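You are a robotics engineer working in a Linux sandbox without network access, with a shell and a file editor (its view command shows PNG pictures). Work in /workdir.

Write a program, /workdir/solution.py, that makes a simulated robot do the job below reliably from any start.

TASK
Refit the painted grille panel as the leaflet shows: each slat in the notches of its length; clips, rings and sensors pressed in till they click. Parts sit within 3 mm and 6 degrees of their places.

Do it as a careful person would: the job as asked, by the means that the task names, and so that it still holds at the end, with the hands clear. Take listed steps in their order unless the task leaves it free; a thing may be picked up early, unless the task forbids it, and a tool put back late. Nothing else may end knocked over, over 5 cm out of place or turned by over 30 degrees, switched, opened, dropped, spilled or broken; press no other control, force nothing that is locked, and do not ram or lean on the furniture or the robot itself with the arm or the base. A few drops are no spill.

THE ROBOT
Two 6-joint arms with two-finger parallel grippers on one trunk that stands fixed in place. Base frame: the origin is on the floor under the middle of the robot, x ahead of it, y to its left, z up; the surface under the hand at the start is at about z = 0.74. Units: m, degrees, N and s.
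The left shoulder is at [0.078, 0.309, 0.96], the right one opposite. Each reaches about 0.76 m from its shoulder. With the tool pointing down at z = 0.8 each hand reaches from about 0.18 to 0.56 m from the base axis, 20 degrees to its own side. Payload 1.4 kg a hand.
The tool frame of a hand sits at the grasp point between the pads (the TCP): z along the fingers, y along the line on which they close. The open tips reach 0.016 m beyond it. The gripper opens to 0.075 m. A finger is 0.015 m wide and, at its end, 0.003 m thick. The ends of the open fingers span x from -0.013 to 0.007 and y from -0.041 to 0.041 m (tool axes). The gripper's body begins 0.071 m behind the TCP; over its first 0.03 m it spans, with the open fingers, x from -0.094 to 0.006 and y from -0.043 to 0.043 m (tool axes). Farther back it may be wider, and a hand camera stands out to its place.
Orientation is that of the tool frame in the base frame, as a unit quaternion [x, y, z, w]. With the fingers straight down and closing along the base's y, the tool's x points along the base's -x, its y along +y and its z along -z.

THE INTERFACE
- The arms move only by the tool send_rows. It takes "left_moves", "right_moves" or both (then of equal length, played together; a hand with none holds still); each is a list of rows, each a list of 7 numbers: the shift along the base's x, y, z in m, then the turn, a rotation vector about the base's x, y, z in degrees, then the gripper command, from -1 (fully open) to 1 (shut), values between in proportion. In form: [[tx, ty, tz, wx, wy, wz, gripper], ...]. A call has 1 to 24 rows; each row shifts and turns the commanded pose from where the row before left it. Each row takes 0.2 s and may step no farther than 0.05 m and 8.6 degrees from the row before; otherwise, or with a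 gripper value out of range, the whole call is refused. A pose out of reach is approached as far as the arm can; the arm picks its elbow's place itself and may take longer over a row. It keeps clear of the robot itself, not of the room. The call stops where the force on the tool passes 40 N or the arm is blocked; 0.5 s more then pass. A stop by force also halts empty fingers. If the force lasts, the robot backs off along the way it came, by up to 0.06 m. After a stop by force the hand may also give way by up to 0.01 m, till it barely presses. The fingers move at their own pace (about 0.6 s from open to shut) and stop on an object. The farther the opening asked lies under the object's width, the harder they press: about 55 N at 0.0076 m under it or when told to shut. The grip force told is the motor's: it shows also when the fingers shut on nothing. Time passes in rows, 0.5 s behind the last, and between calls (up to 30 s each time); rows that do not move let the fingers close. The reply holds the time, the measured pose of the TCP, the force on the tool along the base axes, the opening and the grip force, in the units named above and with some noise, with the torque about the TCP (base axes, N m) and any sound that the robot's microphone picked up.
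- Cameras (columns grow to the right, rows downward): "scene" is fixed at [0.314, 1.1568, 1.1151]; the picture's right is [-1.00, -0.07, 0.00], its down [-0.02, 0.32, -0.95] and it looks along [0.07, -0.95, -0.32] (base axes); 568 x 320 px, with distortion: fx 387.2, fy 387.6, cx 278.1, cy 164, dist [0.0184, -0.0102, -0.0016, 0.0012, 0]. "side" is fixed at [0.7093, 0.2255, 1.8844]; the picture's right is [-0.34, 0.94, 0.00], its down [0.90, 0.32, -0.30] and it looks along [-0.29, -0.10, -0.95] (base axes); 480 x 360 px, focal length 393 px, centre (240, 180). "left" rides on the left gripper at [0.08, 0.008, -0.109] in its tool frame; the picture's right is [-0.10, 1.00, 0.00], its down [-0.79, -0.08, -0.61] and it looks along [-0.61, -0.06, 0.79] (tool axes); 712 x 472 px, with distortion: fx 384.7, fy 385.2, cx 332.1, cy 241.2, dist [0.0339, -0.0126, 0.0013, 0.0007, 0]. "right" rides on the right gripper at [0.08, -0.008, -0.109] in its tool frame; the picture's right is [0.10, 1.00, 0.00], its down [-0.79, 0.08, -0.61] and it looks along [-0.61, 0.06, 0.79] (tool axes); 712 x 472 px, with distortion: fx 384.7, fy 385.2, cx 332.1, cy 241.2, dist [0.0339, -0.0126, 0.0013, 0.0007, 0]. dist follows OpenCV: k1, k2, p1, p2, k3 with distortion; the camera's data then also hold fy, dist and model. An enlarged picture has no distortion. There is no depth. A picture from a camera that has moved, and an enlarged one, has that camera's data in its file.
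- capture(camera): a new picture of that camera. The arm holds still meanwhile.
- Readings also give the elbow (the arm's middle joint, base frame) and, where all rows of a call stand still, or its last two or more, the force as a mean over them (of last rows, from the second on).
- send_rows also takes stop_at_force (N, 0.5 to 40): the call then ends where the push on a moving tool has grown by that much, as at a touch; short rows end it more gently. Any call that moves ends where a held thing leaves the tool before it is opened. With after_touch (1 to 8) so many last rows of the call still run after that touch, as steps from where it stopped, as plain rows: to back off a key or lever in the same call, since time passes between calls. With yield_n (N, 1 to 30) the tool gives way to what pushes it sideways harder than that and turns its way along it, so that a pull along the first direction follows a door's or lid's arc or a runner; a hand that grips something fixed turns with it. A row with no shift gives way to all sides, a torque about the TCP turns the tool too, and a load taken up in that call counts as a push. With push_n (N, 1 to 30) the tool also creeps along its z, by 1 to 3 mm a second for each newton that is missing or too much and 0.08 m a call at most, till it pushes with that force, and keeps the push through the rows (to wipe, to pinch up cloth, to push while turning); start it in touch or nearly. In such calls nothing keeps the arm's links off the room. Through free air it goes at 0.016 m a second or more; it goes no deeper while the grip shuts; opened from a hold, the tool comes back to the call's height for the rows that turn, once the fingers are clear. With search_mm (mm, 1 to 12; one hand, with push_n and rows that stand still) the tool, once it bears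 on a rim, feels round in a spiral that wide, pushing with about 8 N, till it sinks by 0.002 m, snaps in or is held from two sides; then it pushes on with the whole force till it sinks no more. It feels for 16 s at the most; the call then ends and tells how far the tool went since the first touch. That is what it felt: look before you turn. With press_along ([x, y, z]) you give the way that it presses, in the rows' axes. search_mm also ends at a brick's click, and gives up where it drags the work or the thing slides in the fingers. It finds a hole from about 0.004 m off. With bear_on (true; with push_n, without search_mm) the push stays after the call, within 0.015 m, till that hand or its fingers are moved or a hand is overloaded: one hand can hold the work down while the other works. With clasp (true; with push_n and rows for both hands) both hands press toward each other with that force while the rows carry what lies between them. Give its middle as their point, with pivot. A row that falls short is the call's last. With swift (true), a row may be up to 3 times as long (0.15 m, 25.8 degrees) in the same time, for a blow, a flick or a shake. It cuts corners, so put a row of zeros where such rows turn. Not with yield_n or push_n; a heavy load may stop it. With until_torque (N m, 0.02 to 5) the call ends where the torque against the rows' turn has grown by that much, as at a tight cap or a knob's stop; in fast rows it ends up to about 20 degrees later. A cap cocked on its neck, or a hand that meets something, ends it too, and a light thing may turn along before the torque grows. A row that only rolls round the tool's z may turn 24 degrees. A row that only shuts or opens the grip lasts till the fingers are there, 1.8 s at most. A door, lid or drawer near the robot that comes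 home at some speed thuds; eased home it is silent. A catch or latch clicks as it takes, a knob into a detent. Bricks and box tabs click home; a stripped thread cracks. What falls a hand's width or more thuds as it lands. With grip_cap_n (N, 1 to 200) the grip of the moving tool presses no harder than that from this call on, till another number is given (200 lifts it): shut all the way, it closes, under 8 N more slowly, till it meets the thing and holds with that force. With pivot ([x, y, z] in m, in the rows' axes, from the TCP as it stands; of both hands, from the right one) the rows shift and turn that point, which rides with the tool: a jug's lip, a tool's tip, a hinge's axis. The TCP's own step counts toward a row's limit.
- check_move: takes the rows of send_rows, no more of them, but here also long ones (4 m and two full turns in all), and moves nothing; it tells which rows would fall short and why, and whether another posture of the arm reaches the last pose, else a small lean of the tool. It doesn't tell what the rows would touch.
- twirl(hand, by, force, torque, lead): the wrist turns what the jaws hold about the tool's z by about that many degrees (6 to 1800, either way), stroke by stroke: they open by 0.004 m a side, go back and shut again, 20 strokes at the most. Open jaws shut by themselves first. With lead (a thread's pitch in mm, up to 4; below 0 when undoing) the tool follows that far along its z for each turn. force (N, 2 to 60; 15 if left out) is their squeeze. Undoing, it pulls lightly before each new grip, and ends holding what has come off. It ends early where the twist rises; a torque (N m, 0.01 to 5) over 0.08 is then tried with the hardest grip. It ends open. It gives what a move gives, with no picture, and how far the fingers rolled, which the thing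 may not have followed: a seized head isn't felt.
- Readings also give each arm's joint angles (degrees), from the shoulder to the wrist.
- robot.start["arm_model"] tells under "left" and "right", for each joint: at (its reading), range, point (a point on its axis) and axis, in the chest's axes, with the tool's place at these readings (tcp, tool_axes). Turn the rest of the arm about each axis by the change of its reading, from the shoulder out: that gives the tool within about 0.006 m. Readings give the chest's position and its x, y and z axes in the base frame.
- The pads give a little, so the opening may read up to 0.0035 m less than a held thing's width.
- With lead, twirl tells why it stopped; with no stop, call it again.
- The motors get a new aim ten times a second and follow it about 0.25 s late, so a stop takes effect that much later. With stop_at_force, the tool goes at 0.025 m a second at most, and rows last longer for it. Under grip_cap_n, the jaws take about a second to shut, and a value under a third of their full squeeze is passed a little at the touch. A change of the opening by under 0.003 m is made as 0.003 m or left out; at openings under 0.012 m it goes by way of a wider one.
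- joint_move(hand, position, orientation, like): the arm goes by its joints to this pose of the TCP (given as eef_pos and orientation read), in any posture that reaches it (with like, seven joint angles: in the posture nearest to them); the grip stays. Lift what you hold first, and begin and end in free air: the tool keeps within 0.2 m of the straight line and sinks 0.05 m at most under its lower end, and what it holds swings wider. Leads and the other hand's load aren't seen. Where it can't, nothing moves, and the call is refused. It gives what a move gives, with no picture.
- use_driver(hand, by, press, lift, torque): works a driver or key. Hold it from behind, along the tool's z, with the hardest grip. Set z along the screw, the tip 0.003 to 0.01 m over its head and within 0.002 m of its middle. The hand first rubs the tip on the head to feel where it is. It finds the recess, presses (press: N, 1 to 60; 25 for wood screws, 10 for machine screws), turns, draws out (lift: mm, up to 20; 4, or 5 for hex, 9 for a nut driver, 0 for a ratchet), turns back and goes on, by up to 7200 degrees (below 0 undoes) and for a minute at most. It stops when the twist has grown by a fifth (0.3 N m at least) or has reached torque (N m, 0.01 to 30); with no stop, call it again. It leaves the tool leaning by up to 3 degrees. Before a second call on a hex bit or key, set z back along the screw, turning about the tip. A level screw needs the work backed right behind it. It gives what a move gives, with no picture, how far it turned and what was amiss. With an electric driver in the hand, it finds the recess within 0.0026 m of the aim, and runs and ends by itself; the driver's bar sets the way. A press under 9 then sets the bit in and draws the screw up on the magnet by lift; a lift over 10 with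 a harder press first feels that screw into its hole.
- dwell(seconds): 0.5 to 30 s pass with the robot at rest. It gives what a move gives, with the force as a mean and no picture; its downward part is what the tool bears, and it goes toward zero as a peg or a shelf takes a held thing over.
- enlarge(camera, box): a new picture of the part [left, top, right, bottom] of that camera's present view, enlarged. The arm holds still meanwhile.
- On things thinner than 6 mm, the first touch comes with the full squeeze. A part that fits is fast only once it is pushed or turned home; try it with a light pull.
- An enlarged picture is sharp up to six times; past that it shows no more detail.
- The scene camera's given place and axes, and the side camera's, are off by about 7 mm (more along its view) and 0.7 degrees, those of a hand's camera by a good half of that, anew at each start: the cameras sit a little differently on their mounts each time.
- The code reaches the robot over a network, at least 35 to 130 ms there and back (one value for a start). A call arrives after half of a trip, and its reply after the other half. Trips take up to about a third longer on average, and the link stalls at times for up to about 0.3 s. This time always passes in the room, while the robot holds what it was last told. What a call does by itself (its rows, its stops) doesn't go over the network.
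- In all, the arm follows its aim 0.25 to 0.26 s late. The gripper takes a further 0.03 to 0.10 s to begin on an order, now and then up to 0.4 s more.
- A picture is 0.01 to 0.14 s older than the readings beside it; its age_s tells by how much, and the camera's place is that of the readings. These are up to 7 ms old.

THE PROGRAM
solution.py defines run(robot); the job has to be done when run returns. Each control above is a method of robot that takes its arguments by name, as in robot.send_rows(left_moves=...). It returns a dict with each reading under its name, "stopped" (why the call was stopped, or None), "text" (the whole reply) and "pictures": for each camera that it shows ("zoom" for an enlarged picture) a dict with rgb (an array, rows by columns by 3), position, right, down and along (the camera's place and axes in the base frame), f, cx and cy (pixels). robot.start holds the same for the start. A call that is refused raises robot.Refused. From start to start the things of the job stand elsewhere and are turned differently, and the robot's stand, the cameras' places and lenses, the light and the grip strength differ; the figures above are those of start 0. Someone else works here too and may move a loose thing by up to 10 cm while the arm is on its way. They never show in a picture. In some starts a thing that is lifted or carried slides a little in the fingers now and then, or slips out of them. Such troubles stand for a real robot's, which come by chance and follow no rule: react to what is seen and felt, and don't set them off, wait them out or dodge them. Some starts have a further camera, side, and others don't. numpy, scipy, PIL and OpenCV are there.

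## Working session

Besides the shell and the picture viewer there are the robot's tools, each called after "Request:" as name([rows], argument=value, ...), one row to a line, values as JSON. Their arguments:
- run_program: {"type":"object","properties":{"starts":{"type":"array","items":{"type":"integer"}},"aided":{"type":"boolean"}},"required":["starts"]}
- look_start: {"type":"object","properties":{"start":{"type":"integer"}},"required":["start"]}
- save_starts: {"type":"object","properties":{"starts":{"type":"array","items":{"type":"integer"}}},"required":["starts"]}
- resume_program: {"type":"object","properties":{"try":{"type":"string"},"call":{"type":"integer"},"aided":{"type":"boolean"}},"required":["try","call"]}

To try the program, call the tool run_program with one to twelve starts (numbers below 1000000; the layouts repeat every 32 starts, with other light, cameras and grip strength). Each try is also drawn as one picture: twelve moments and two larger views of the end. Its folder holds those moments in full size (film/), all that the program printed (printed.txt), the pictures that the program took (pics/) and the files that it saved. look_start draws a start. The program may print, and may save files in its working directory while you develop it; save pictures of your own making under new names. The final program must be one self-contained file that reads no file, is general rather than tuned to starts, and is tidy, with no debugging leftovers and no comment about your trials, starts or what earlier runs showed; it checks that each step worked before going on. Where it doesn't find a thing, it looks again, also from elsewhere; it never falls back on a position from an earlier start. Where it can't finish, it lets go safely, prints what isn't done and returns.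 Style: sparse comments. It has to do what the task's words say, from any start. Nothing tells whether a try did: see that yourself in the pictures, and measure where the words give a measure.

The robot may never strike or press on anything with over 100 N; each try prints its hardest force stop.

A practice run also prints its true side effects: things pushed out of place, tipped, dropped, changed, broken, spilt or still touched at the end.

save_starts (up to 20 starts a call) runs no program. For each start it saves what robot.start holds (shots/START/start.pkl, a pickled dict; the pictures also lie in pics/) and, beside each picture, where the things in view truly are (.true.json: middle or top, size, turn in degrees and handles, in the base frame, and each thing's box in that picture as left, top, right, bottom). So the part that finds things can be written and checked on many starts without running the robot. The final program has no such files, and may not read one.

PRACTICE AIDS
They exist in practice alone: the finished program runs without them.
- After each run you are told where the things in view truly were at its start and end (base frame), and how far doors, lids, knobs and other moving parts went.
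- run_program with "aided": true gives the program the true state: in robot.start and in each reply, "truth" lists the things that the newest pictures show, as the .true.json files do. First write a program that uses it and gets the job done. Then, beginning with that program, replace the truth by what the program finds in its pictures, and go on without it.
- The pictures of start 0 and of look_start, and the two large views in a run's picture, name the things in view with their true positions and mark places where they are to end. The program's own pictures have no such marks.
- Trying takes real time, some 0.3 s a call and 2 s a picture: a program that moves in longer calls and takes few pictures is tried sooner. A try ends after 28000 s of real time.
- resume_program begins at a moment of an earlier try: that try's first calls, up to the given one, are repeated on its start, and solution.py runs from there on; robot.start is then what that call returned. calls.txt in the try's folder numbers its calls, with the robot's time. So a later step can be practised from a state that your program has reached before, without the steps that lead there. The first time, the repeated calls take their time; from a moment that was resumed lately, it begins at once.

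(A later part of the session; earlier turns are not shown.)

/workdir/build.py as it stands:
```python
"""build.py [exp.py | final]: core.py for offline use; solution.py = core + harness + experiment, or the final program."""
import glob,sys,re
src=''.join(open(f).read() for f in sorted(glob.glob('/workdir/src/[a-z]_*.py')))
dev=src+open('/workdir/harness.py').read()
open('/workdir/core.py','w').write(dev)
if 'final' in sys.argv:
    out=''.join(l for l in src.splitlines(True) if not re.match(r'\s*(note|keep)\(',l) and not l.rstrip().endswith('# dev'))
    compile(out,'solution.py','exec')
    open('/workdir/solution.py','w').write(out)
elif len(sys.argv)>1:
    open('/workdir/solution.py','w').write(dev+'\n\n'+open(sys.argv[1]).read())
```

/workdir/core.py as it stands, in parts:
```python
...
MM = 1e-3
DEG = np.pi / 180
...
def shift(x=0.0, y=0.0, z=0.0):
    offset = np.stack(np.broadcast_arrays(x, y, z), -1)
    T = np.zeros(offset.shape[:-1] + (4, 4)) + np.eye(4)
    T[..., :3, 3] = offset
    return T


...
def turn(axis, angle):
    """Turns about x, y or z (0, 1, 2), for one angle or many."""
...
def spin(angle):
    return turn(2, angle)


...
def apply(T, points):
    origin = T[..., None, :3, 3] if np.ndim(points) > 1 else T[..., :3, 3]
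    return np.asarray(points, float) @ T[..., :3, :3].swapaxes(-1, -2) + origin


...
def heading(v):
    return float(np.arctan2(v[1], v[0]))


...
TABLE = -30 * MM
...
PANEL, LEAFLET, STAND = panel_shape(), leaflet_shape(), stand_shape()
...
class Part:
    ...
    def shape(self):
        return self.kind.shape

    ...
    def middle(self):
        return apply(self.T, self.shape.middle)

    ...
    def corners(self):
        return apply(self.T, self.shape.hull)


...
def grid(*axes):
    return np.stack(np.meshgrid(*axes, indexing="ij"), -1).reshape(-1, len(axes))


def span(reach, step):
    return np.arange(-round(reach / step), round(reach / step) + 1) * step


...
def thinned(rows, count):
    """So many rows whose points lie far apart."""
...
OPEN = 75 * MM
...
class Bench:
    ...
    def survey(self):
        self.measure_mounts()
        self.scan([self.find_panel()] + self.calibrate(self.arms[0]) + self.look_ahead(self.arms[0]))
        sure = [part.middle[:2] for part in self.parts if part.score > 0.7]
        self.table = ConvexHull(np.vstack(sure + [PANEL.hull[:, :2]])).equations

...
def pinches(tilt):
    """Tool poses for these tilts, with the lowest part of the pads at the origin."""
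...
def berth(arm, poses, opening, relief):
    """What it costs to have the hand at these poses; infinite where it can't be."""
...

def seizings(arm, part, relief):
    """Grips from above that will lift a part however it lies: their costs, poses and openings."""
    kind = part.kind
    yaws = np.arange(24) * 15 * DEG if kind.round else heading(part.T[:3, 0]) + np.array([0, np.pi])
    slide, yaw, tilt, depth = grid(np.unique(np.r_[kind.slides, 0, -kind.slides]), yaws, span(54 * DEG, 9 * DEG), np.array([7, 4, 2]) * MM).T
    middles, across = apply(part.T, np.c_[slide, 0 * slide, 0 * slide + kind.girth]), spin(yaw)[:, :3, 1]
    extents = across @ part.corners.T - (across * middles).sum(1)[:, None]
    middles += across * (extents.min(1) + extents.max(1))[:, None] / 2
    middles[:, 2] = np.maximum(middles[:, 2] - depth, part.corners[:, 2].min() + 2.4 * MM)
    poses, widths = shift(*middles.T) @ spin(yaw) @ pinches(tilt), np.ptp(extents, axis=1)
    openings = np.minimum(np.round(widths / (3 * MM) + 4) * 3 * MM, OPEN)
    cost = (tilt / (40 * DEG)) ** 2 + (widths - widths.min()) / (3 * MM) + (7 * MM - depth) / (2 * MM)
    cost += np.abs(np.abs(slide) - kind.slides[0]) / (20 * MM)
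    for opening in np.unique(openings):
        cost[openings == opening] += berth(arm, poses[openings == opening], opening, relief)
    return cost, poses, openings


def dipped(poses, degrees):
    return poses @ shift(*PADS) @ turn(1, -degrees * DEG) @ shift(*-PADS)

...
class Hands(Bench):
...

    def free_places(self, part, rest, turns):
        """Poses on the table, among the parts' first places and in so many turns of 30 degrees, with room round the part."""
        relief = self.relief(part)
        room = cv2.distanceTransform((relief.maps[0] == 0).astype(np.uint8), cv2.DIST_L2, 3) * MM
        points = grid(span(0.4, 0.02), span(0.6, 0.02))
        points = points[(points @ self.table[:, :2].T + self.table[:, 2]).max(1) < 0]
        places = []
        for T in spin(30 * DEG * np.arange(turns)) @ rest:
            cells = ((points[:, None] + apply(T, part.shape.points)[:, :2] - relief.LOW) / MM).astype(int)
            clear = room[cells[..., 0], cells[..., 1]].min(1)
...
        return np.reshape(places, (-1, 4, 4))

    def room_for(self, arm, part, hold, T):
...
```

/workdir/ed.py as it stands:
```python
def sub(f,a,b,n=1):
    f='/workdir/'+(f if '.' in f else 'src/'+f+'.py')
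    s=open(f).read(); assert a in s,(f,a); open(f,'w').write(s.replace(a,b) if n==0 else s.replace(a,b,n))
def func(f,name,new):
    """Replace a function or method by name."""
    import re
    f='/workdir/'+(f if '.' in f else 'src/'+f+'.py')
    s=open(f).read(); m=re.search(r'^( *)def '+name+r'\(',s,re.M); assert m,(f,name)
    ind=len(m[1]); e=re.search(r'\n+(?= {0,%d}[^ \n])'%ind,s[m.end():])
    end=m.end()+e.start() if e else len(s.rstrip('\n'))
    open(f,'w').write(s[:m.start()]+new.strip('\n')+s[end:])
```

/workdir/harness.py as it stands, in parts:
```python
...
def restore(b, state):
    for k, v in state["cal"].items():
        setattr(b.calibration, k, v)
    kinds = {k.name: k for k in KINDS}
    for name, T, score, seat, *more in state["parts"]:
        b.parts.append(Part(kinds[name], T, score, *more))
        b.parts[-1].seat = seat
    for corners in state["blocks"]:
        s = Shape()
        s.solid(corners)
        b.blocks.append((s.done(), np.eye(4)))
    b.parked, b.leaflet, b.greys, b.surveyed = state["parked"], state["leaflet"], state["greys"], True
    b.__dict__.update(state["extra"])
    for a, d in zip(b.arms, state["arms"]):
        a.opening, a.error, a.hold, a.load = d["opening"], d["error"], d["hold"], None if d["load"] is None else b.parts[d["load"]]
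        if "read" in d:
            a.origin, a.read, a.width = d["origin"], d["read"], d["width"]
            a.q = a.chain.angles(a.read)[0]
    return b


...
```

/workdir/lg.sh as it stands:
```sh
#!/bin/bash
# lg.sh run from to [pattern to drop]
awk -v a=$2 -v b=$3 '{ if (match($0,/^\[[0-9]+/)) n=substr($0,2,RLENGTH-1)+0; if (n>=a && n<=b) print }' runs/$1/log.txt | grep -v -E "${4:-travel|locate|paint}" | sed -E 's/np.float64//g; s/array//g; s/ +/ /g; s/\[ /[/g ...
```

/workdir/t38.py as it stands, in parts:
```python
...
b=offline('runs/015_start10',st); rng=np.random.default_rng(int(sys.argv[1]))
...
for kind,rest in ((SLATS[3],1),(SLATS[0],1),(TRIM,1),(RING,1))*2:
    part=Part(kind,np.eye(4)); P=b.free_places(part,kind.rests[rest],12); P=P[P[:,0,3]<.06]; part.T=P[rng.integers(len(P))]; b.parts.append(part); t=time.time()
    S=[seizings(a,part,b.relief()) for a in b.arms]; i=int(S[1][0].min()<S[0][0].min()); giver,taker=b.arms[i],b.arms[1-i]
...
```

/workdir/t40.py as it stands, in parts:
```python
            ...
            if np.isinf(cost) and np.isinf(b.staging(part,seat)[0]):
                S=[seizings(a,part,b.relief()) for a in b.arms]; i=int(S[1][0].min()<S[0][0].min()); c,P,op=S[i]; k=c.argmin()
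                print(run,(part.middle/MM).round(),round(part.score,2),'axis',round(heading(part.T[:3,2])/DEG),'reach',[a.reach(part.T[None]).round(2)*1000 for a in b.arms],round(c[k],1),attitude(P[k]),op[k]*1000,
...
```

View /workdir/runs/015_start10/film.png

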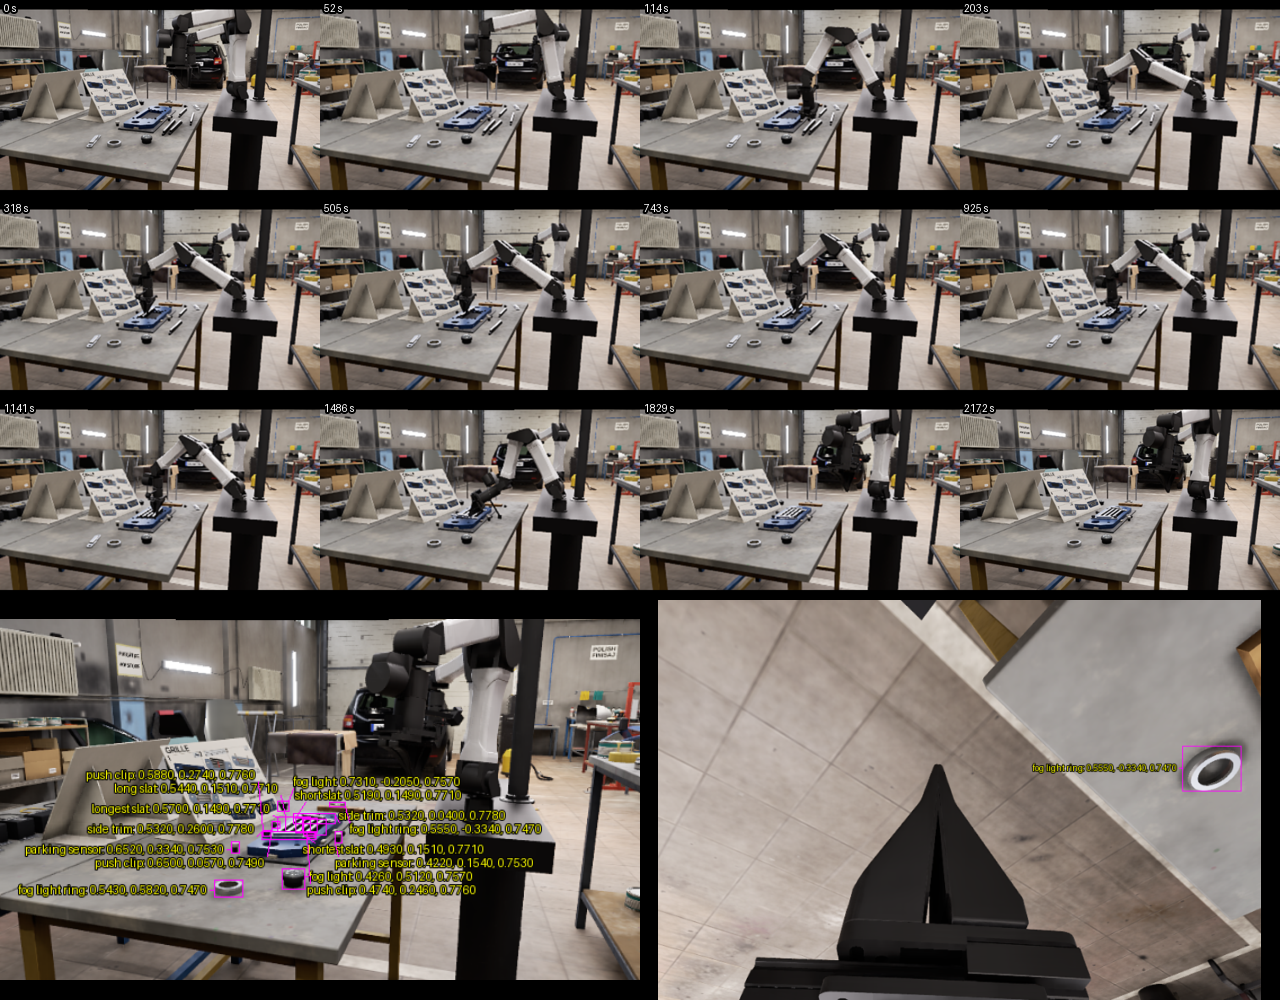

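```bash
cd /workdir; python3 - <<'E'
from ed import *
func('h_grasp','seizings','''
def seizings(arm, part, relief):
    """Grips from above that will lift a part however it lies: their costs, poses and openings."""
    kind = part.kind
    yaws = np.arange(36) * 10 * DEG if kind.round else heading(part.T[:3, 0]) + np.array([0, np.pi])
    slides, depths = np.unique(np.r_[kind.slides, 0, -kind.slides]), np.array([7, 4, 2, 0]) * MM
    slide, yaw, tilt, lean, depth = grid(slides, yaws, span(57 * DEG, 3 * DEG), span(24 * DEG, 8 * DEG), depths).T
    middles, facing = apply(part.T, np.c_[slide, 0 * slide, 0 * slide + kind.girth]), spin(yaw) @ turn(0, lean)
    across = facing[:, :3, 1]
    extents = across @ part.corners.T - (across * middles).sum(1)[:, None]
    middles += across * (extents.min(1) + extents.max(1))[:, None] / 2
    middles[:, 2] = np.maximum(middles[:, 2] - depth, part.corners[:, 2].min() + 2.4 * MM)
    poses, widths = shift(*middles.T) @ facing @ pinches(tilt), np.ptp(extents, axis=1)
    openings = np.minimum(np.round(widths / (3 * MM) + 4) * 3 * MM, OPEN)
    cost = (tilt / (40 * DEG)) ** 2 + np.abs(lean) / (8 * DEG) + (widths - widths.min()) / (3 * MM) + (7 * MM - depth) / (2 * MM)
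    cost += np.abs(np.abs(slide) - kind.slides[0]) / (20 * MM)
    for opening in np.unique(openings):
        cost[openings == opening] += berth(arm, poses[openings == opening], opening, relief)
    return cost, poses, openings
''')
func('i_hands','free_places','''
    def free_places(self, part, rest, turns):
        """Poses on the table, among the parts' first places and in so many turns of 30 degrees, with room round the part."""
        relief = self.relief(part)
        room = cv2.distanceTransform((relief.maps[0] == 0).astype(np.uint8), cv2.DIST_L2, 3) * MM
        points, places = grid(span(0.4, 0.02), span(0.6, 0.02)), []
        for T in spin(30 * DEG * np.arange(turns)) @ rest:
            outlines = points[:, None] + apply(T, part.shape.points)[:, :2]
            inside = (outlines @ self.table[:, :2].T + self.table[:, 2]).max((1, 2)) < 0
            clear = inside * room[tuple(((outlines - relief.LOW) / MM).astype(int).T)].min(0)
            enough = np.clip(0.7 * clear.max(), 12 * MM, (32 if part.kind.round else 18) * MM)
            places += [shift(x, y, TABLE) @ T for x, y in thinned(points[clear > enough], 24)]
        return np.reshape(places, (-1, 4, 4))
''')
sub('g_bench','sure = [part.middle[:2] for part in self.parts if part.score > 0.7]','sure = [part.corners[:, :2] for part in self.parts if part.score > 0.7]')
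sub('harness.py','''    b.__dict__.update(state["extra"])
''','''    b.__dict__.update(state["extra"])
    if state["n"] < 130 and not any(p.seat is not None for p in b.parts):
        b.table = ConvexHull(np.vstack([p.corners[:, :2] for p in b.parts if p.score > 0.7] + [PANEL.hull[:, :2]])).equations
''')
E
python3 build.py; time python3 t40.py;  python3 t38.py 3 | cut -c1-190
```

```text
015_start10 [120. -93. -21.] 0.77 axis 49 reach [array([640.]), array([670.])] 6.4 (39, 0, -30) 39.0 near []
    then [-140.  280.  -21.] 2.4 3.2
015_start10 [-105.  -60.  -21.] 0.77 axis 82 reach [array([430.]), array([520.])] 3.0 (27, 0, 0) 39.0 near [('parking sensor', 64)]
    then [-220. -100.  -21.] 2.4 3.2
014_start3206 [ 140. -176.  -21.] 0.91 axis -54 reach [array([690.]), array([680.])] 3.9 (51, 0, 40) 39.0 near []
    then [-180. -240.  -21.] inf 3.2
longest slat r1 [-20. 340. -25.] left seize 1.2 (0, 0, 30) op33 meet 5.8 at [-198. -213.  123.] gz [-0.1 -0.8 -0.6] tz [ 0.1  0.6 -0.8] routes [True, True, True, True] clear 66 74 down (42, 
shortest slat r1 [ 40. 280. -25.] left seize 0.2 (6, 0, 0) op33 meet 7.2 at [-205.   -4.  123.] gz [-0.2 -0.6 -0.8] tz [ 0.4  0.7 -0.6] routes [True, True, True, True] clear 66 73 down (42, 
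side trim r1 [  0. 300. -22.] left seize 1.2 (3, 0, 30) op33 meet 4.7 at [-108. -210.  124.] gz [ 0.1 -1.  -0.1] tz [-0.   1.  -0.3] routes [True, True, True, True] clear 80 126 down (24, 0,
fog light ring r1 [ 20. 320. -23.] left seize 0.4 (-9, 0, 130) op69 meet 5.9 at [-198. -213.  123.] gz [ 0.3 -0.9 -0.2] tz [-0.2  0.9 -0.4] routes [True, True, True, True] clear 73 118 down 
longest slat r1 [-20. 300. -25.] left seize 0.2 (0, 0, 0) op33 meet 5.8 at [-205.   -4.  123.] gz [-0.1 -0.5 -0.8] tz [ 0.6  0.6 -0.5] routes [True, True, True, True] clear 61 72 down (42, 0
shortest slat r1 [ 40. 300. -25.] left seize 0.3 (9, 0, 0) op33 meet 6.2 at [-196. -283.  123.] gz [ 0.6 -0.7 -0.3] tz [ 0.3  0.7 -0.7] routes [True, True, True, True] clear 66 62 down (42, 
side trim r1 [-20. 340. -22.] left seize 0.2 (-3, 0, -60) op33 meet 5.6 at [-108. -210.  124.] gz [ 0.1 -1.  -0.1] tz [-0.   1.  -0.3] routes [True, True, True, True] clear 81 129 down (18, 
fog light ring r1 [ 40. 340. -23.] left seize 0.6 (18, 0, 20) op69 meet 4.1 at [-116.   -0.  194.] gz [ 0.3 -0.9 -0.2] tz [-0.  1. -0.] routes [True, True, True, True] clear 79 127 down (6, 
real	0m12.005s
user	0m11.819s
sys	0m0.989s
```

```bash
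cd /workdir; ls runs/014_start3207/state* | sed 's/.*state//; s/.pkl//' | sort -n | head -30 | tr '\n' ' '; W=170 ./lg.sh 014_start3207 62 100; sed -n '80,92p' runs/014_start3207/calls.txt | cut -c1-120; cat exp/first.py | head -20
```

```text
50 63 83 115 117 128 138 151 160 168 177 185 193 201 211 219 229 239 249 259 269 288 305 321 340 381 433 489 522 570 [63 109s] DROPPED longest slat 9 11 [42.0 -4.0 39.]
[63 109s] TROUBLE a longest slat was dropped on purpose
[63 109s] truth-est [-2.5 16.2 -34.3] z 0.774 tilt 5 est 2.5 yaw 4.6
[69 118s] found []
[69 118s] stock [('shortest ', 0.84, -183, -138), ('long slat', 0.83, -222, -126), ('short sla', 0.8, -182, 147), ('side trim', 0.88, -183, 372), ('side trim', 0.77, -146
[69 118s] PRETEND longest slat
[69 118s] stock [('shortest ', 0.84, -183, -138), ('long slat', 0.83, -222, -126), ('short sla', 0.8, -182, 147), ('side trim', 0.88, -183, 372), ('side trim', 0.77, -146
[71 129s] identify [('shortest slat', (0.51), (1.0)), ('short slat', (0.06), (1.0)), ('long slat', 0.0, 0.0)]
[71 129s] costs [[1.4]] 0 0 0
[71 129s] take left shortest slat cost 1.4 tilt (0, -1, -91) miss [24.0 50.1 -99.7 -16.8 13.0 68.7]
[73 132s] spot shortest slat 0.54 (0.54, 1.0, 93) moved [1.5 1.3 -0.] True
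[73 132s] take left shortest slat cost 1.4 tilt (0, -1, -91) miss [-0.6 -1.9 -0.8 -0.4 0.9 0.5]
[78 137s] at part [-0.5 0.6 -0.6 0.1 0.1 -0.2]
[79 138s] gripped 9.6
[81 139s] hold 0.83 52 [-0.6 0.1 0.0 0.5 0.0 -0.5] width 9.6 True
[81 139s] truth-est [1.3 -9.3 -0.5] z 0.774 tilt 1 est 1.9 yaw -2.7
[83 142s] DROPPED shortest slat 7 10 [-41.0 -1.0 37.]
[83 142s] TROUBLE a shortest slat was dropped on purpose
[83 142s] truth-est [-63.3 -62.1 -62.2] z 0.745 tilt 90 est 2.5 yaw 0.0
[89 152s] found [('shortest ', False, 0.81, (0.81, 1.0, 99), [-111.0, -49.0, -25.0], 90), ('shortest ', False, 0.47, (0.47, 1.0, 91), [-127.0, -49.0, -25.0], 90), ('longe
[89 152s] stock [('long slat', 0.83, -222, -126), ('shortest ', 0.81, -111, -49), ('short sla', 0.8, -182, 147), ('side trim', 0.88, -183, 372), ('side trim', 0.77, -146,
[91 160s] identify [('long slat', 0.75, (1.0)), ('shortest slat', 0.67, (1.0)), ('short slat', 0.66, (1.0))]
[91 160s] costs [[0.4]] 0 0 0
[91 160s] take left long slat cost 0.4 tilt (0, 0, -95) miss [-0.9 53.7 -102.8 -6.9 -7.9 -107.5]
[93 165s] spot long slat 0.6 (0.6, 1.0, 80) moved [-1.1 -2.7 -0.1] False
[93 165s] take left long slat cost 0.4 tilt (0, -1, -95) miss [0.5 -2.5 -0.6 -0.4 -0.0 0.1]
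[97 169s] at part [-0.1 0.2 -0.2 0.1 -0.1 0.1]
[98 170s] gripped 9.4
[100 171s] hold 0.75 51 [0.0 0.2 0.1 -0.0 -0.1 -0.3] width 9.4 False
[100 171s] truth-est [3.1 -5.6 -0.5] z 0.773 tilt 1 est 1.1 yaw -1.9
[100 171s] put 0.2 (0, 0, -90)
[100 171s] present miss [230.7 126.2 16.3 -2.7 -0.6 5.]
80 139.0 s send_rows
81 139.0 s capture
82 141.3 s send_rows
83 142.1 s send_rows
84 144.3 s send_rows
85 144.4 s capture
86 147.7 s send_rows
87 147.8 s capture
88 151.5 s send_rows
89 151.6 s capture
90 160.3 s send_rows
91 160.3 s capture
92 164.9 s send_rows
def descend(b,arm,target):
    kind=arm.load.kind; goal=target@inv(arm.hold)
    def rep(tag):
        e=gap(goal,arm.tool)/UNITS
        snd=[l for l in _REC.last['text'].splitlines() if not l.startswith(('left','right','chest','time'))]
        note('  ',tag,e.round(1),'F',arm.force,'w',round(arm.width/MM,1),snd)
    rep('hover')
    over=shift(0,0,kind.entry+2*MM)@goal
    arm.move(over); rep('near')
    for k in range(3):
        arm.move(over); rep('settle')
    z=kind.entry+2*MM
    while z>(-16*MM if kind.clicks else -3*MM):
        st=arm.send([np.r_[0,0,-3*MM,0,0,0]]); z-=3*MM; rep('cmd %.0f %s'%(z/MM,st))
        if st or 'click' in _REC.last['text']: break
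    h=gap(goal,arm.tool)[2]
    if z<h-2*MM: arm.send([np.r_[0,0,h-z-1*MM,0,0,0]]); rep('relax')
    part=arm.load; part.T=target; part.seat=0; arm.load=None
    arm.grip(kind.width+4*MM); rep('open')
    arm.move(shift(0,0,25*MM)@arm.tool,pace=10*MM)
```

```bash
cd /workdir && ls && ls src exp && wc -l src/* && cat exp/job.py && cat src/harness.py 2>/dev/null || cat harness.py
```

```text
__pycache__
ba0.py
ba1.py
bb.sh
bench.py
build.py
calls.py
core.py
crop.py
devlib.py
dv.py
e1.py
e2.py
e3.py
e4.py
e5.py
ed.py
exp
fing.py
harness.py
kin0.py
kin1.py
leaf.py
lg.sh
meas.py
mont.py
off.py
pics
plot.py
replay.py
runs
sh.py
shots
showlog.py
solution.py
src
src_013
src_014
src_015
src_016pre
start0
t1.py
t10.py
t11.py
t12.py
t13.py
t14.py
t15.py
t16.py
t17.py
t18.py
t19.py
t2.py
t20.py
t21.py
t22.py
t23.py
t24.py
t25.py
t26.py
t27.py
t28.py
t29.py
t3.py
t30.py
t31.py
t32.py
t33.py
t34.py
t35.py
t36.py
t37.py
t38.py
t39.py
t4.py
t40.py
t41.py
t5.py
t6.py
t7.py
t8.py
t9.py
tab.py
tmp
vis0.py
exp:
first.py
ins.py
job.py
survey.py

src:
a_geom.py
b_shapes.py
c_vision.py
d_search.py
e_arm.py
f_plan.py
g_bench.py
h_grasp.py
i_hands.py
j_job.py
   108 src/a_geom.py
   357 src/b_shapes.py
   284 src/c_vision.py
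   291 src/d_search.py
   269 src/e_arm.py
   106 src/f_plan.py
   261 src/g_bench.py
   167 src/h_grasp.py
   391 src/i_hands.py
   181 src/j_job.py
  2415 total
START = int(_os.getcwd().split("start")[-1]) if "start" in _os.getcwd() else 0


class Dropper(Job):
    """Dev only: lets parts fall on their way, to practise finding them again."""
    rng = np.random.default_rng(START)
    drops = {}

    def present(self, arm, place, posed, dip=0):
        part = arm.load
        family = part.kind.width
        far = norm(part.T[:3, 3] - place[:3, 3]) > 0.06
        if far and self.drops.get(family, 0) < (5 if part.kind in SLATS else len(part.kind.seats) + 1) and self.rng.random() < 0.75 and any(place is s for s in part.kind.seats):
            self.drops[family] = self.drops.get(family, 0) + 1
            cost, poses = puttings(arm, part.kind, raised(place, 2.5 * MM), inv(arm.hold)[None], self.relief(part), span(dip, 3))
            steps = arm.steps(route(arm, posed(poses[0] @ arm.hold) @ inv(arm.hold), self.outline_of(arm), self.relief(part)))
            k = int(self.rng.uniform(0.25, 1.0) * len(steps))
            rows = [[*map(float, s[:3]), *map(float, s[3:] / DEG), 1.0 if i < k - 1 else 1 - 2 * min(part.kind.width + 0.008, OPEN) / OPEN] for i, s in enumerate(steps[:k + 1])]
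            for batch in batches(rows, 24):
                arm.take(self.robot.send_rows(**{arm.side + "_moves": batch}))
            part.T, arm.load, arm.error = arm.tool @ arm.hold, None, np.zeros(6)
            arm.grip(part.kind.width + 0.008)
            note("DROPPED", part.kind.name, k, len(steps), (part.middle / MM).round())
            raise Gone(part, "was dropped on purpose")
        return super().present(arm, place, posed, dip)

    def pretend(self, part):
        note("PRETEND", part.kind.name)
        part.seat = self.open_seats(part.kind)[0]
        if part not in self.parts:
            self.parts.append(part)

    def find_again(self, family, lost):
        self.search(family, lost, [])
        if sum(part.score > 0.45 for part in self.loose(family)) < self.lacking(family):
            self.pretend(Part(lost.kind, lost.kind.seats[self.open_seats(lost.kind)[0]]))
            self.take_stock([])

    def fit_one(self, family):
        try:
            super().fit_one(family)
        except Gone as gone:
            if "can't be taken" not in str(gone):
                raise
            self.pretend(gone.part)


def run(robot):
    import resource
    robot = begin(robot)
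    job = (Dropper if START >= 3200 else Job)(robot)
    try:
        job.survey()
        save_state(job)
        for family in FAMILIES:
            try:
                job.fit_family(family)
            except Trouble as trouble:
                note("FAILED", trouble)
                print("FAILED", trouble)
                job.leave()
    except Exception:
        note(_tb.format_exc())
        print("EXC")
    job.leave()
    note("cpu", _time.process_time(), "rss", resource.getrusage(resource.RUSAGE_SELF).ru_maxrss // 1024)


# ---------------------------------------------------------------- dev harness
import pickle as _pickle, time as _time, traceback as _tb, os as _os
_LOG = None
_REC = None


def note(*a):
    if _LOG is not None:
        with np.printoptions(suppress=True, linewidth=200):
            __import__("builtins").print("[%d %.0fs]" % (_REC.n, _REC.t), *a, file=_LOG, flush=True)


def keep(name, thing):
    if _LOG is not None:
        _pickle.dump(thing, open(name + ".pkl", "wb"))


class Recorder:
    def __init__(self, robot, n=0, first=None):
        self.robot, self.start, self.Refused, self.n, self.t = robot, first or robot.start, robot.Refused, n, 0
        self.file = open("calls.pkl", "wb")
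        self.truth = {}
        self.last = robot.start
        _pickle.dump(("start", {}, self.start), self.file)

    def __getattr__(self, name):
        def call(**k):
            r = getattr(self.robot, name)(**k)
            self.n += 1
            self.t = r.get("time", self.t)
            self.last = r
            s = dict(r)
            s["pictures"] = {c: {a: b for a, b in p.items() if a != "rgb"} for c, p in r.get("pictures", {}).items()}
            _pickle.dump((name, k, s), self.file)
            self.file.flush()
            return r
        return call


def begin(robot, n=0, first=None):
    global _LOG, _REC
    _LOG = open("log.txt", "w")
    _REC = Recorder(robot, n, first)
    return _REC


UNITS = np.array([MM] * 3 + [DEG] * 3)


def attitude(T):
    return round(np.degrees(np.arcsin(np.clip(-T[2, 0], -1, 1)))), round(np.degrees(np.arcsin(T[2, 1]))), round(heading(-T[:3, 0]) / DEG)


def pack(view):
    return dict(rgb=view.rgb, f=view.f[0], fy=view.f[1], cx=view.centre[0] + .5, cy=view.centre[1] + .5, dist=view.dist, T=view.T, rider=view.riders[0][1],
                width=2 * np.abs(view.riders[0][0].corners[0][:, 1]).min(), grey=view.grey, located=view.located)


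def unpack(p):
    view = View(p, p["T"], [(hand_shape(p.get("width", 0.0)), p["rider"])], p.get("grey", 150.0))
    view.located = p.get("located", False)
    return view


def state_of(b):
    return dict(cal={k: getattr(b.calibration, k) for k in ("mounts", "views", "values", "spread")},
                parts=[(p.kind.name, p.T, p.score, p.seat, p.astray) for p in b.parts], parked=b.parked, leaflet=b.leaflet, greys=b.greys,
                blocks=[shape.corners[0] / MM for shape, _ in b.blocks], n=_REC.n, extra={k: getattr(b, k) for k in ("table",) if hasattr(b, k)},
                arms=[dict(opening=a.opening, error=a.error, hold=a.hold, origin=a.origin, read=a.read, width=a.width, load=None if a.load is None else b.parts.index(a.load)) for a in b.arms])


def save_state(b):
    keep("state%d" % _REC.n, state_of(b))


def restore(b, state):
    for k, v in state["cal"].items():
        setattr(b.calibration, k, v)
    kinds = {k.name: k for k in KINDS}
    for name, T, score, seat, *more in state["parts"]:
        b.parts.append(Part(kinds[name], T, score, *more))
        b.parts[-1].seat = seat
    for corners in state["blocks"]:
        s = Shape()
        s.solid(corners)
        b.blocks.append((s.done(), np.eye(4)))
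    b.parked, b.leaflet, b.greys, b.surveyed = state["parked"], state["leaflet"], state["greys"], True
    b.__dict__.update(state["extra"])
    if state["n"] < 130 and not any(p.seat is not None for p in b.parts):
        b.table = ConvexHull(np.vstack([p.corners[:, :2] for p in b.parts if p.score > 0.7] + [PANEL.hull[:, :2]])).equations
    for a, d in zip(b.arms, state["arms"]):
        a.opening, a.error, a.hold, a.load = d["opening"], d["error"], d["hold"], None if d["load"] is None else b.parts[d["load"]]
        if "read" in d:
            a.origin, a.read, a.width = d["origin"], d["read"], d["width"]
            a.q = a.chain.angles(a.read)[0]
    return b


def first_of(folder):
    return _pickle.load(open(folder + "/calls.pkl", "rb"))[2]


def offline(folder, state):
    from types import SimpleNamespace
    if not isinstance(state, dict):
        state = _pickle.load(open(f"{folder}/state{state}.pkl", "rb"))
    b = Job(SimpleNamespace(start=first_of(folder), Refused=KeyError))
    return restore(b, state)


def load_state(cls, robot, folder, n):
    state = _pickle.load(open(f"{folder}/state{n}.pkl", "rb"))
    first = first_of(folder)
    robot = begin(robot, state["n"], first)
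    b = cls(robot)
    restore(b, state)
    b.arms[0].take(robot.dwell(seconds=0.5))
    b.arms[1].take(robot.last)
    return b


def tell(b, part):
    truth = _REC.last.get("truth")
    if truth:
        things = truth["things"] if isinstance(truth, dict) else truth
        here = apply(b.calibration.panel(), part.middle)
        same = [t for t in things if t["name"] == part.kind.name]
        if same:
            t = min(same, key=lambda t: norm(np.array(t["centre"]) - here))
            axis = (b.calibration.panel() @ part.T)[:3]
            note("    truth-est", ((np.array(t["centre"]) - here) / MM).round(1), "z", t["centre"][2], "tilt", t["tilt"], "est", round(angle_between(axis[:, 2], UP) / DEG, 1),
                 "yaw", "" if part.kind.round else round(wrap(t["yaw"] - heading(axis[:, 0]) / DEG + 90 * (part.kind is TRIM), 180), 1))
```

```bash
cd /workdir && cat src/j_job.py
```

```text
# ---------------------------------------------------------------- the job

class Job(Hands):
    rechecked = False

    def open_seats(self, kind):
        taken = [part.seat for part in self.parts if part.kind is kind]
        return [k for k in range(len(kind.seats)) if k not in taken]

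    def choose(self, parts):
        """The part to fit next: its cost, the part, the number of its seat, the arm and the price of each grip."""
        kind, relief = parts[0].kind, self.relief()
        G, own = grips(kind)
        seats = self.open_seats(kind)
        around = self.relief(parts[0]) if parts[0].astray else relief
        puts = np.array([[puttings(arm, kind, kind.seats[k], G, around)[0] for k in seats] for arm in self.arms])
        takes = np.array([[takings(arm, kind, part.T, G, relief)[0] + own for part in parts] for arm in self.arms])
        costs = (takes[:, :, None] + puts[:, None]).min(3)
        pairs = list(zip(*linear_sum_assignment(np.minimum(costs.min(0), DETOUR + 1))))
        i, j = min(pairs, key=lambda pair: min(costs[:, pair[0], pair[1]].min(), DETOUR + 1 + takes[:, pair[0]].min()) - 5 * parts[pair[0]].score)
        k = costs[:, i, j].argmin()
        note("costs", costs.min(0).round(1).tolist(), i, j, k)
        return costs[k, i, j], parts[i], seats[j], self.arms[k], puts[k, j]

    def staging(self, part, seat):
        """Where to lay a part down so that it can go on to its seat: the cost, the arm, the place and the price of each grip."""
        kind, relief = part.kind, self.relief(part)
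        G, own = grips(kind)
        overturned = kind.round and part.T[2, 2] < -0.5
        rest = kind.rests[-2 if overturned else 0]
        places = self.free_places(part, rest, 6 if not kind.round else 1 if rest[2, 2] > 0.99 else 12)
        if not len(places):
            return np.inf, None, None, None
        puts = [np.minimum(puttings(arm, kind, kind.seats[seat], G, relief)[0], 30 if overturned else np.inf) for arm in self.arms]
        onward = np.min([(takings(arm, kind, places, G, relief, loose=False)[0] + own + put).min(1) for arm, put in zip(self.arms, puts)], 0)
        best = np.argsort(onward)[:40]
        options = []
        for arm in self.arms:
            costs = takings(arm, kind, part.T, G, self.relief())[0] + own
            prices = np.full((len(best), len(G)), np.inf)
            able = np.isfinite(costs)
            if able.any():
                prices[:, able] = puttings(arm, kind, places[best], G[able], relief, span(24 * overturned, 12))[0]
            totals = (prices + costs).min(1) + 1.5 * onward[best]
            k = totals.argmin()
            options.append((totals[k], arm, places[best[k]], prices[k]))
            note("staging", arm.side, len(places), round(totals[k], 1), round(onward[best[k]], 1), (places[best[k]][:2, 3] / MM).round())
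        return min(options, key=lambda option: option[0])

    def secure(self, part, seat, clicked=False):
        """Makes sure that a part which was put in its seat is home."""
        part.T, part.astray = part.kind.seats[seat], True
        if not part.kind.clicks:
            self.confirm(part)
        elif not clicked and not any(self.push(part, force) for force in (27, 30, 30)):
            raise Gone(part, "doesn't click")
        part.seat = seat
        for arm in self.arms:
            arm.failures.clear()

    def rescue(self, part):
        """Moves a part that no usual grip suits to a free place, and turns it over if it needs that."""
        costs = [seizings(arm, part, self.relief())[0].min() for arm in self.arms]
        note("RESCUE", part.kind.name, np.round(costs, 1), (part.middle / MM).round(), round(part.T[2, 2], 2))
        if np.isinf(min(costs)):
            self.refute(part, "lies where it can't be taken")
        arm, other = self.arms if costs[0] < costs[1] else self.arms[::-1]
        overturned = part.T[2, 2] < 0.5 and (part.kind is RING or not part.kind.round)
        self.take(arm, part)
        if overturned:
            self.hand_over(arm, other)
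        self.put_back(other if overturned else arm)

    def fit_one(self, family):
        """Takes a part to its seat or, where no one grip will do, to a better place on the table."""
        parts = sorted(self.loose(family), key=lambda part: (not part.astray, -part.score))
        first = parts[0]
        if first.astray or family is SLATS:
            parts = [first]
        if family is SLATS and not (first.astray and self.open_seats(first.kind)):
            self.identify(first, [kind for kind in SLATS if self.open_seats(kind)])
        for seat in self.open_seats(first.kind):
            if first.kind.apart(first.T, first.kind.seats[seat]) < first.kind.entry / 2 and first.T[2, 2] > 0.5 and not self.rechecked:
                self.rechecked = True
                return self.secure(first, seat)
        cost, part, seat, arm, prices = self.choose(parts)
        if cost > DETOUR:
            detour, other, place, tolls = self.staging(part, seat)
            if detour < cost:
                self.take(other, part, tolls)
                return self.lay_down(other, place)
        if np.isinf(cost):
            return self.rescue(part)
        self.take(arm, part, prices)
        arm.clicked = self.rechecked = False
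        (self.feel_in if part.kind.round else self.lay_in)(arm, part.kind.seats[seat])
        self.let_go(arm)
        self.secure(part, seat, arm.clicked)

    def search(self, family, kind, around, unlike):
        """Looks at a place from three sides, and returns the views."""
        views = []
        for _ in range(3):
            views.append(self.view_of(np.r_[around[:2], TABLE] + grid((-0.1, 0.1), (-0.1, 0.1), [0]), 0.33, unlike=unlike + views, steep=True))
        keep("search%d" % _REC.n, dict(views=[pack(v) for v in views], lost=(kind.name, shift(*around)), truth=_REC.last.get("truth"), state=state_of(self)))
        self.take_stock(self.shown(views, family, kind, around))
        return views

    def shown(self, views, family, kind, around):
        """The loose parts that views show round a place. What was known there before counts for less."""
        for part in self.loose(KINDS):
            part.score *= 0.8 if norm(part.middle[:2] - around[:2]) < 0.1 and (part.kind in family or not part.astray) else 1
        evidence = Evidence(views, around[:2] - 0.18, around[:2] + 0.18, TABLE, self.fixtures())
        found = find_parts(views, evidence, [other for other in FAMILIES if self.lacking(other)], self.fixtures(), family)
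        solid = self.fixtures() + [(part.shape, part.T) for part in self.parts if part.kind not in family or part.seat is not None or not part.astray]
        found += find_astray(views, kind, around, [kind.seats[k] for k in self.open_seats(kind)], solid)
        note("found", [(p.kind.name[:9], p.astray, round(float(p.score), 2), p.dev, (p.middle / MM).round().tolist(), round(angle_between(p.T[:3, 2], UP) / DEG)) for p in distinct(found) if p.kind in family])
        return found

    def find_again(self, family, lost):
        """Looks round where a part was last, over the whole table, round there from elsewhere, and over the panel."""
        kind = next(kind for kind in [lost.kind] + family if self.open_seats(kind))
        views = []
        for around in (lost.middle, None, lost.middle, np.array([0, 0.12, 0]), np.array([0, -0.12, 0])):
            if around is None:
                self.scan([], family)
            else:
                views = self.search(family, kind, around, views)
            if sum(part.score > 0.5 for part in self.loose(family)) == self.lacking(family):
                break

    def fit_family(self, family):
        lost, missing = None, False
        for _ in range(3 * self.lacking(family) + 12):
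            try:
                for arm in self.arms:
                    if arm.load is not None:
                        self.put_back(arm)
                if missing or not self.loose(family):
                    self.find_again(family, lost or Part(family[0], np.eye(4)))
                    missing = False
                if not self.loose(family):
                    break
                self.fit_one(family)
            except Trouble as trouble:
                print(f"Trying again: {trouble}.")
                note("TROUBLE", trouble)
                if isinstance(trouble, Gone):
                    tell(self, trouble.part)  # dev
                    self.parts.remove(trouble.part)
                    doubtful = trouble.part in self.refuted and trouble.part.score < 0.66
                    lost, missing = lost if lost and doubtful else trouble.part, True
            save_state(self)  # dev
            if not self.lacking(family):
                return
        raise Trouble(f"a {family[0].name if len(family) == 1 else 'slat'} can't be found or fitted")

    def leave(self):
        """Lays down whatever is held, and takes both hands clear."""
        for arm in sorted(self.arms, key=lambda arm: arm.side in self.parked):
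            with contextlib.suppress(Trouble):
                if arm.load is not None:
                    self.put_back(arm)
            with contextlib.suppress(Trouble):
                self.park(arm)


def run(robot):
    job = Job(robot)
    try:
        job.survey()
        for family in FAMILIES:
            job.fit_family(family)
    except Trouble as trouble:
        print(f"Stopped: {trouble}.")
    finally:
        job.leave()
    undone = [f"{len(job.open_seats(kind))} x {kind.name}" for kind in KINDS if job.open_seats(kind)]
    print("Not fitted: " + ", ".join(undone) + "." if undone else "All parts are fitted.")
```

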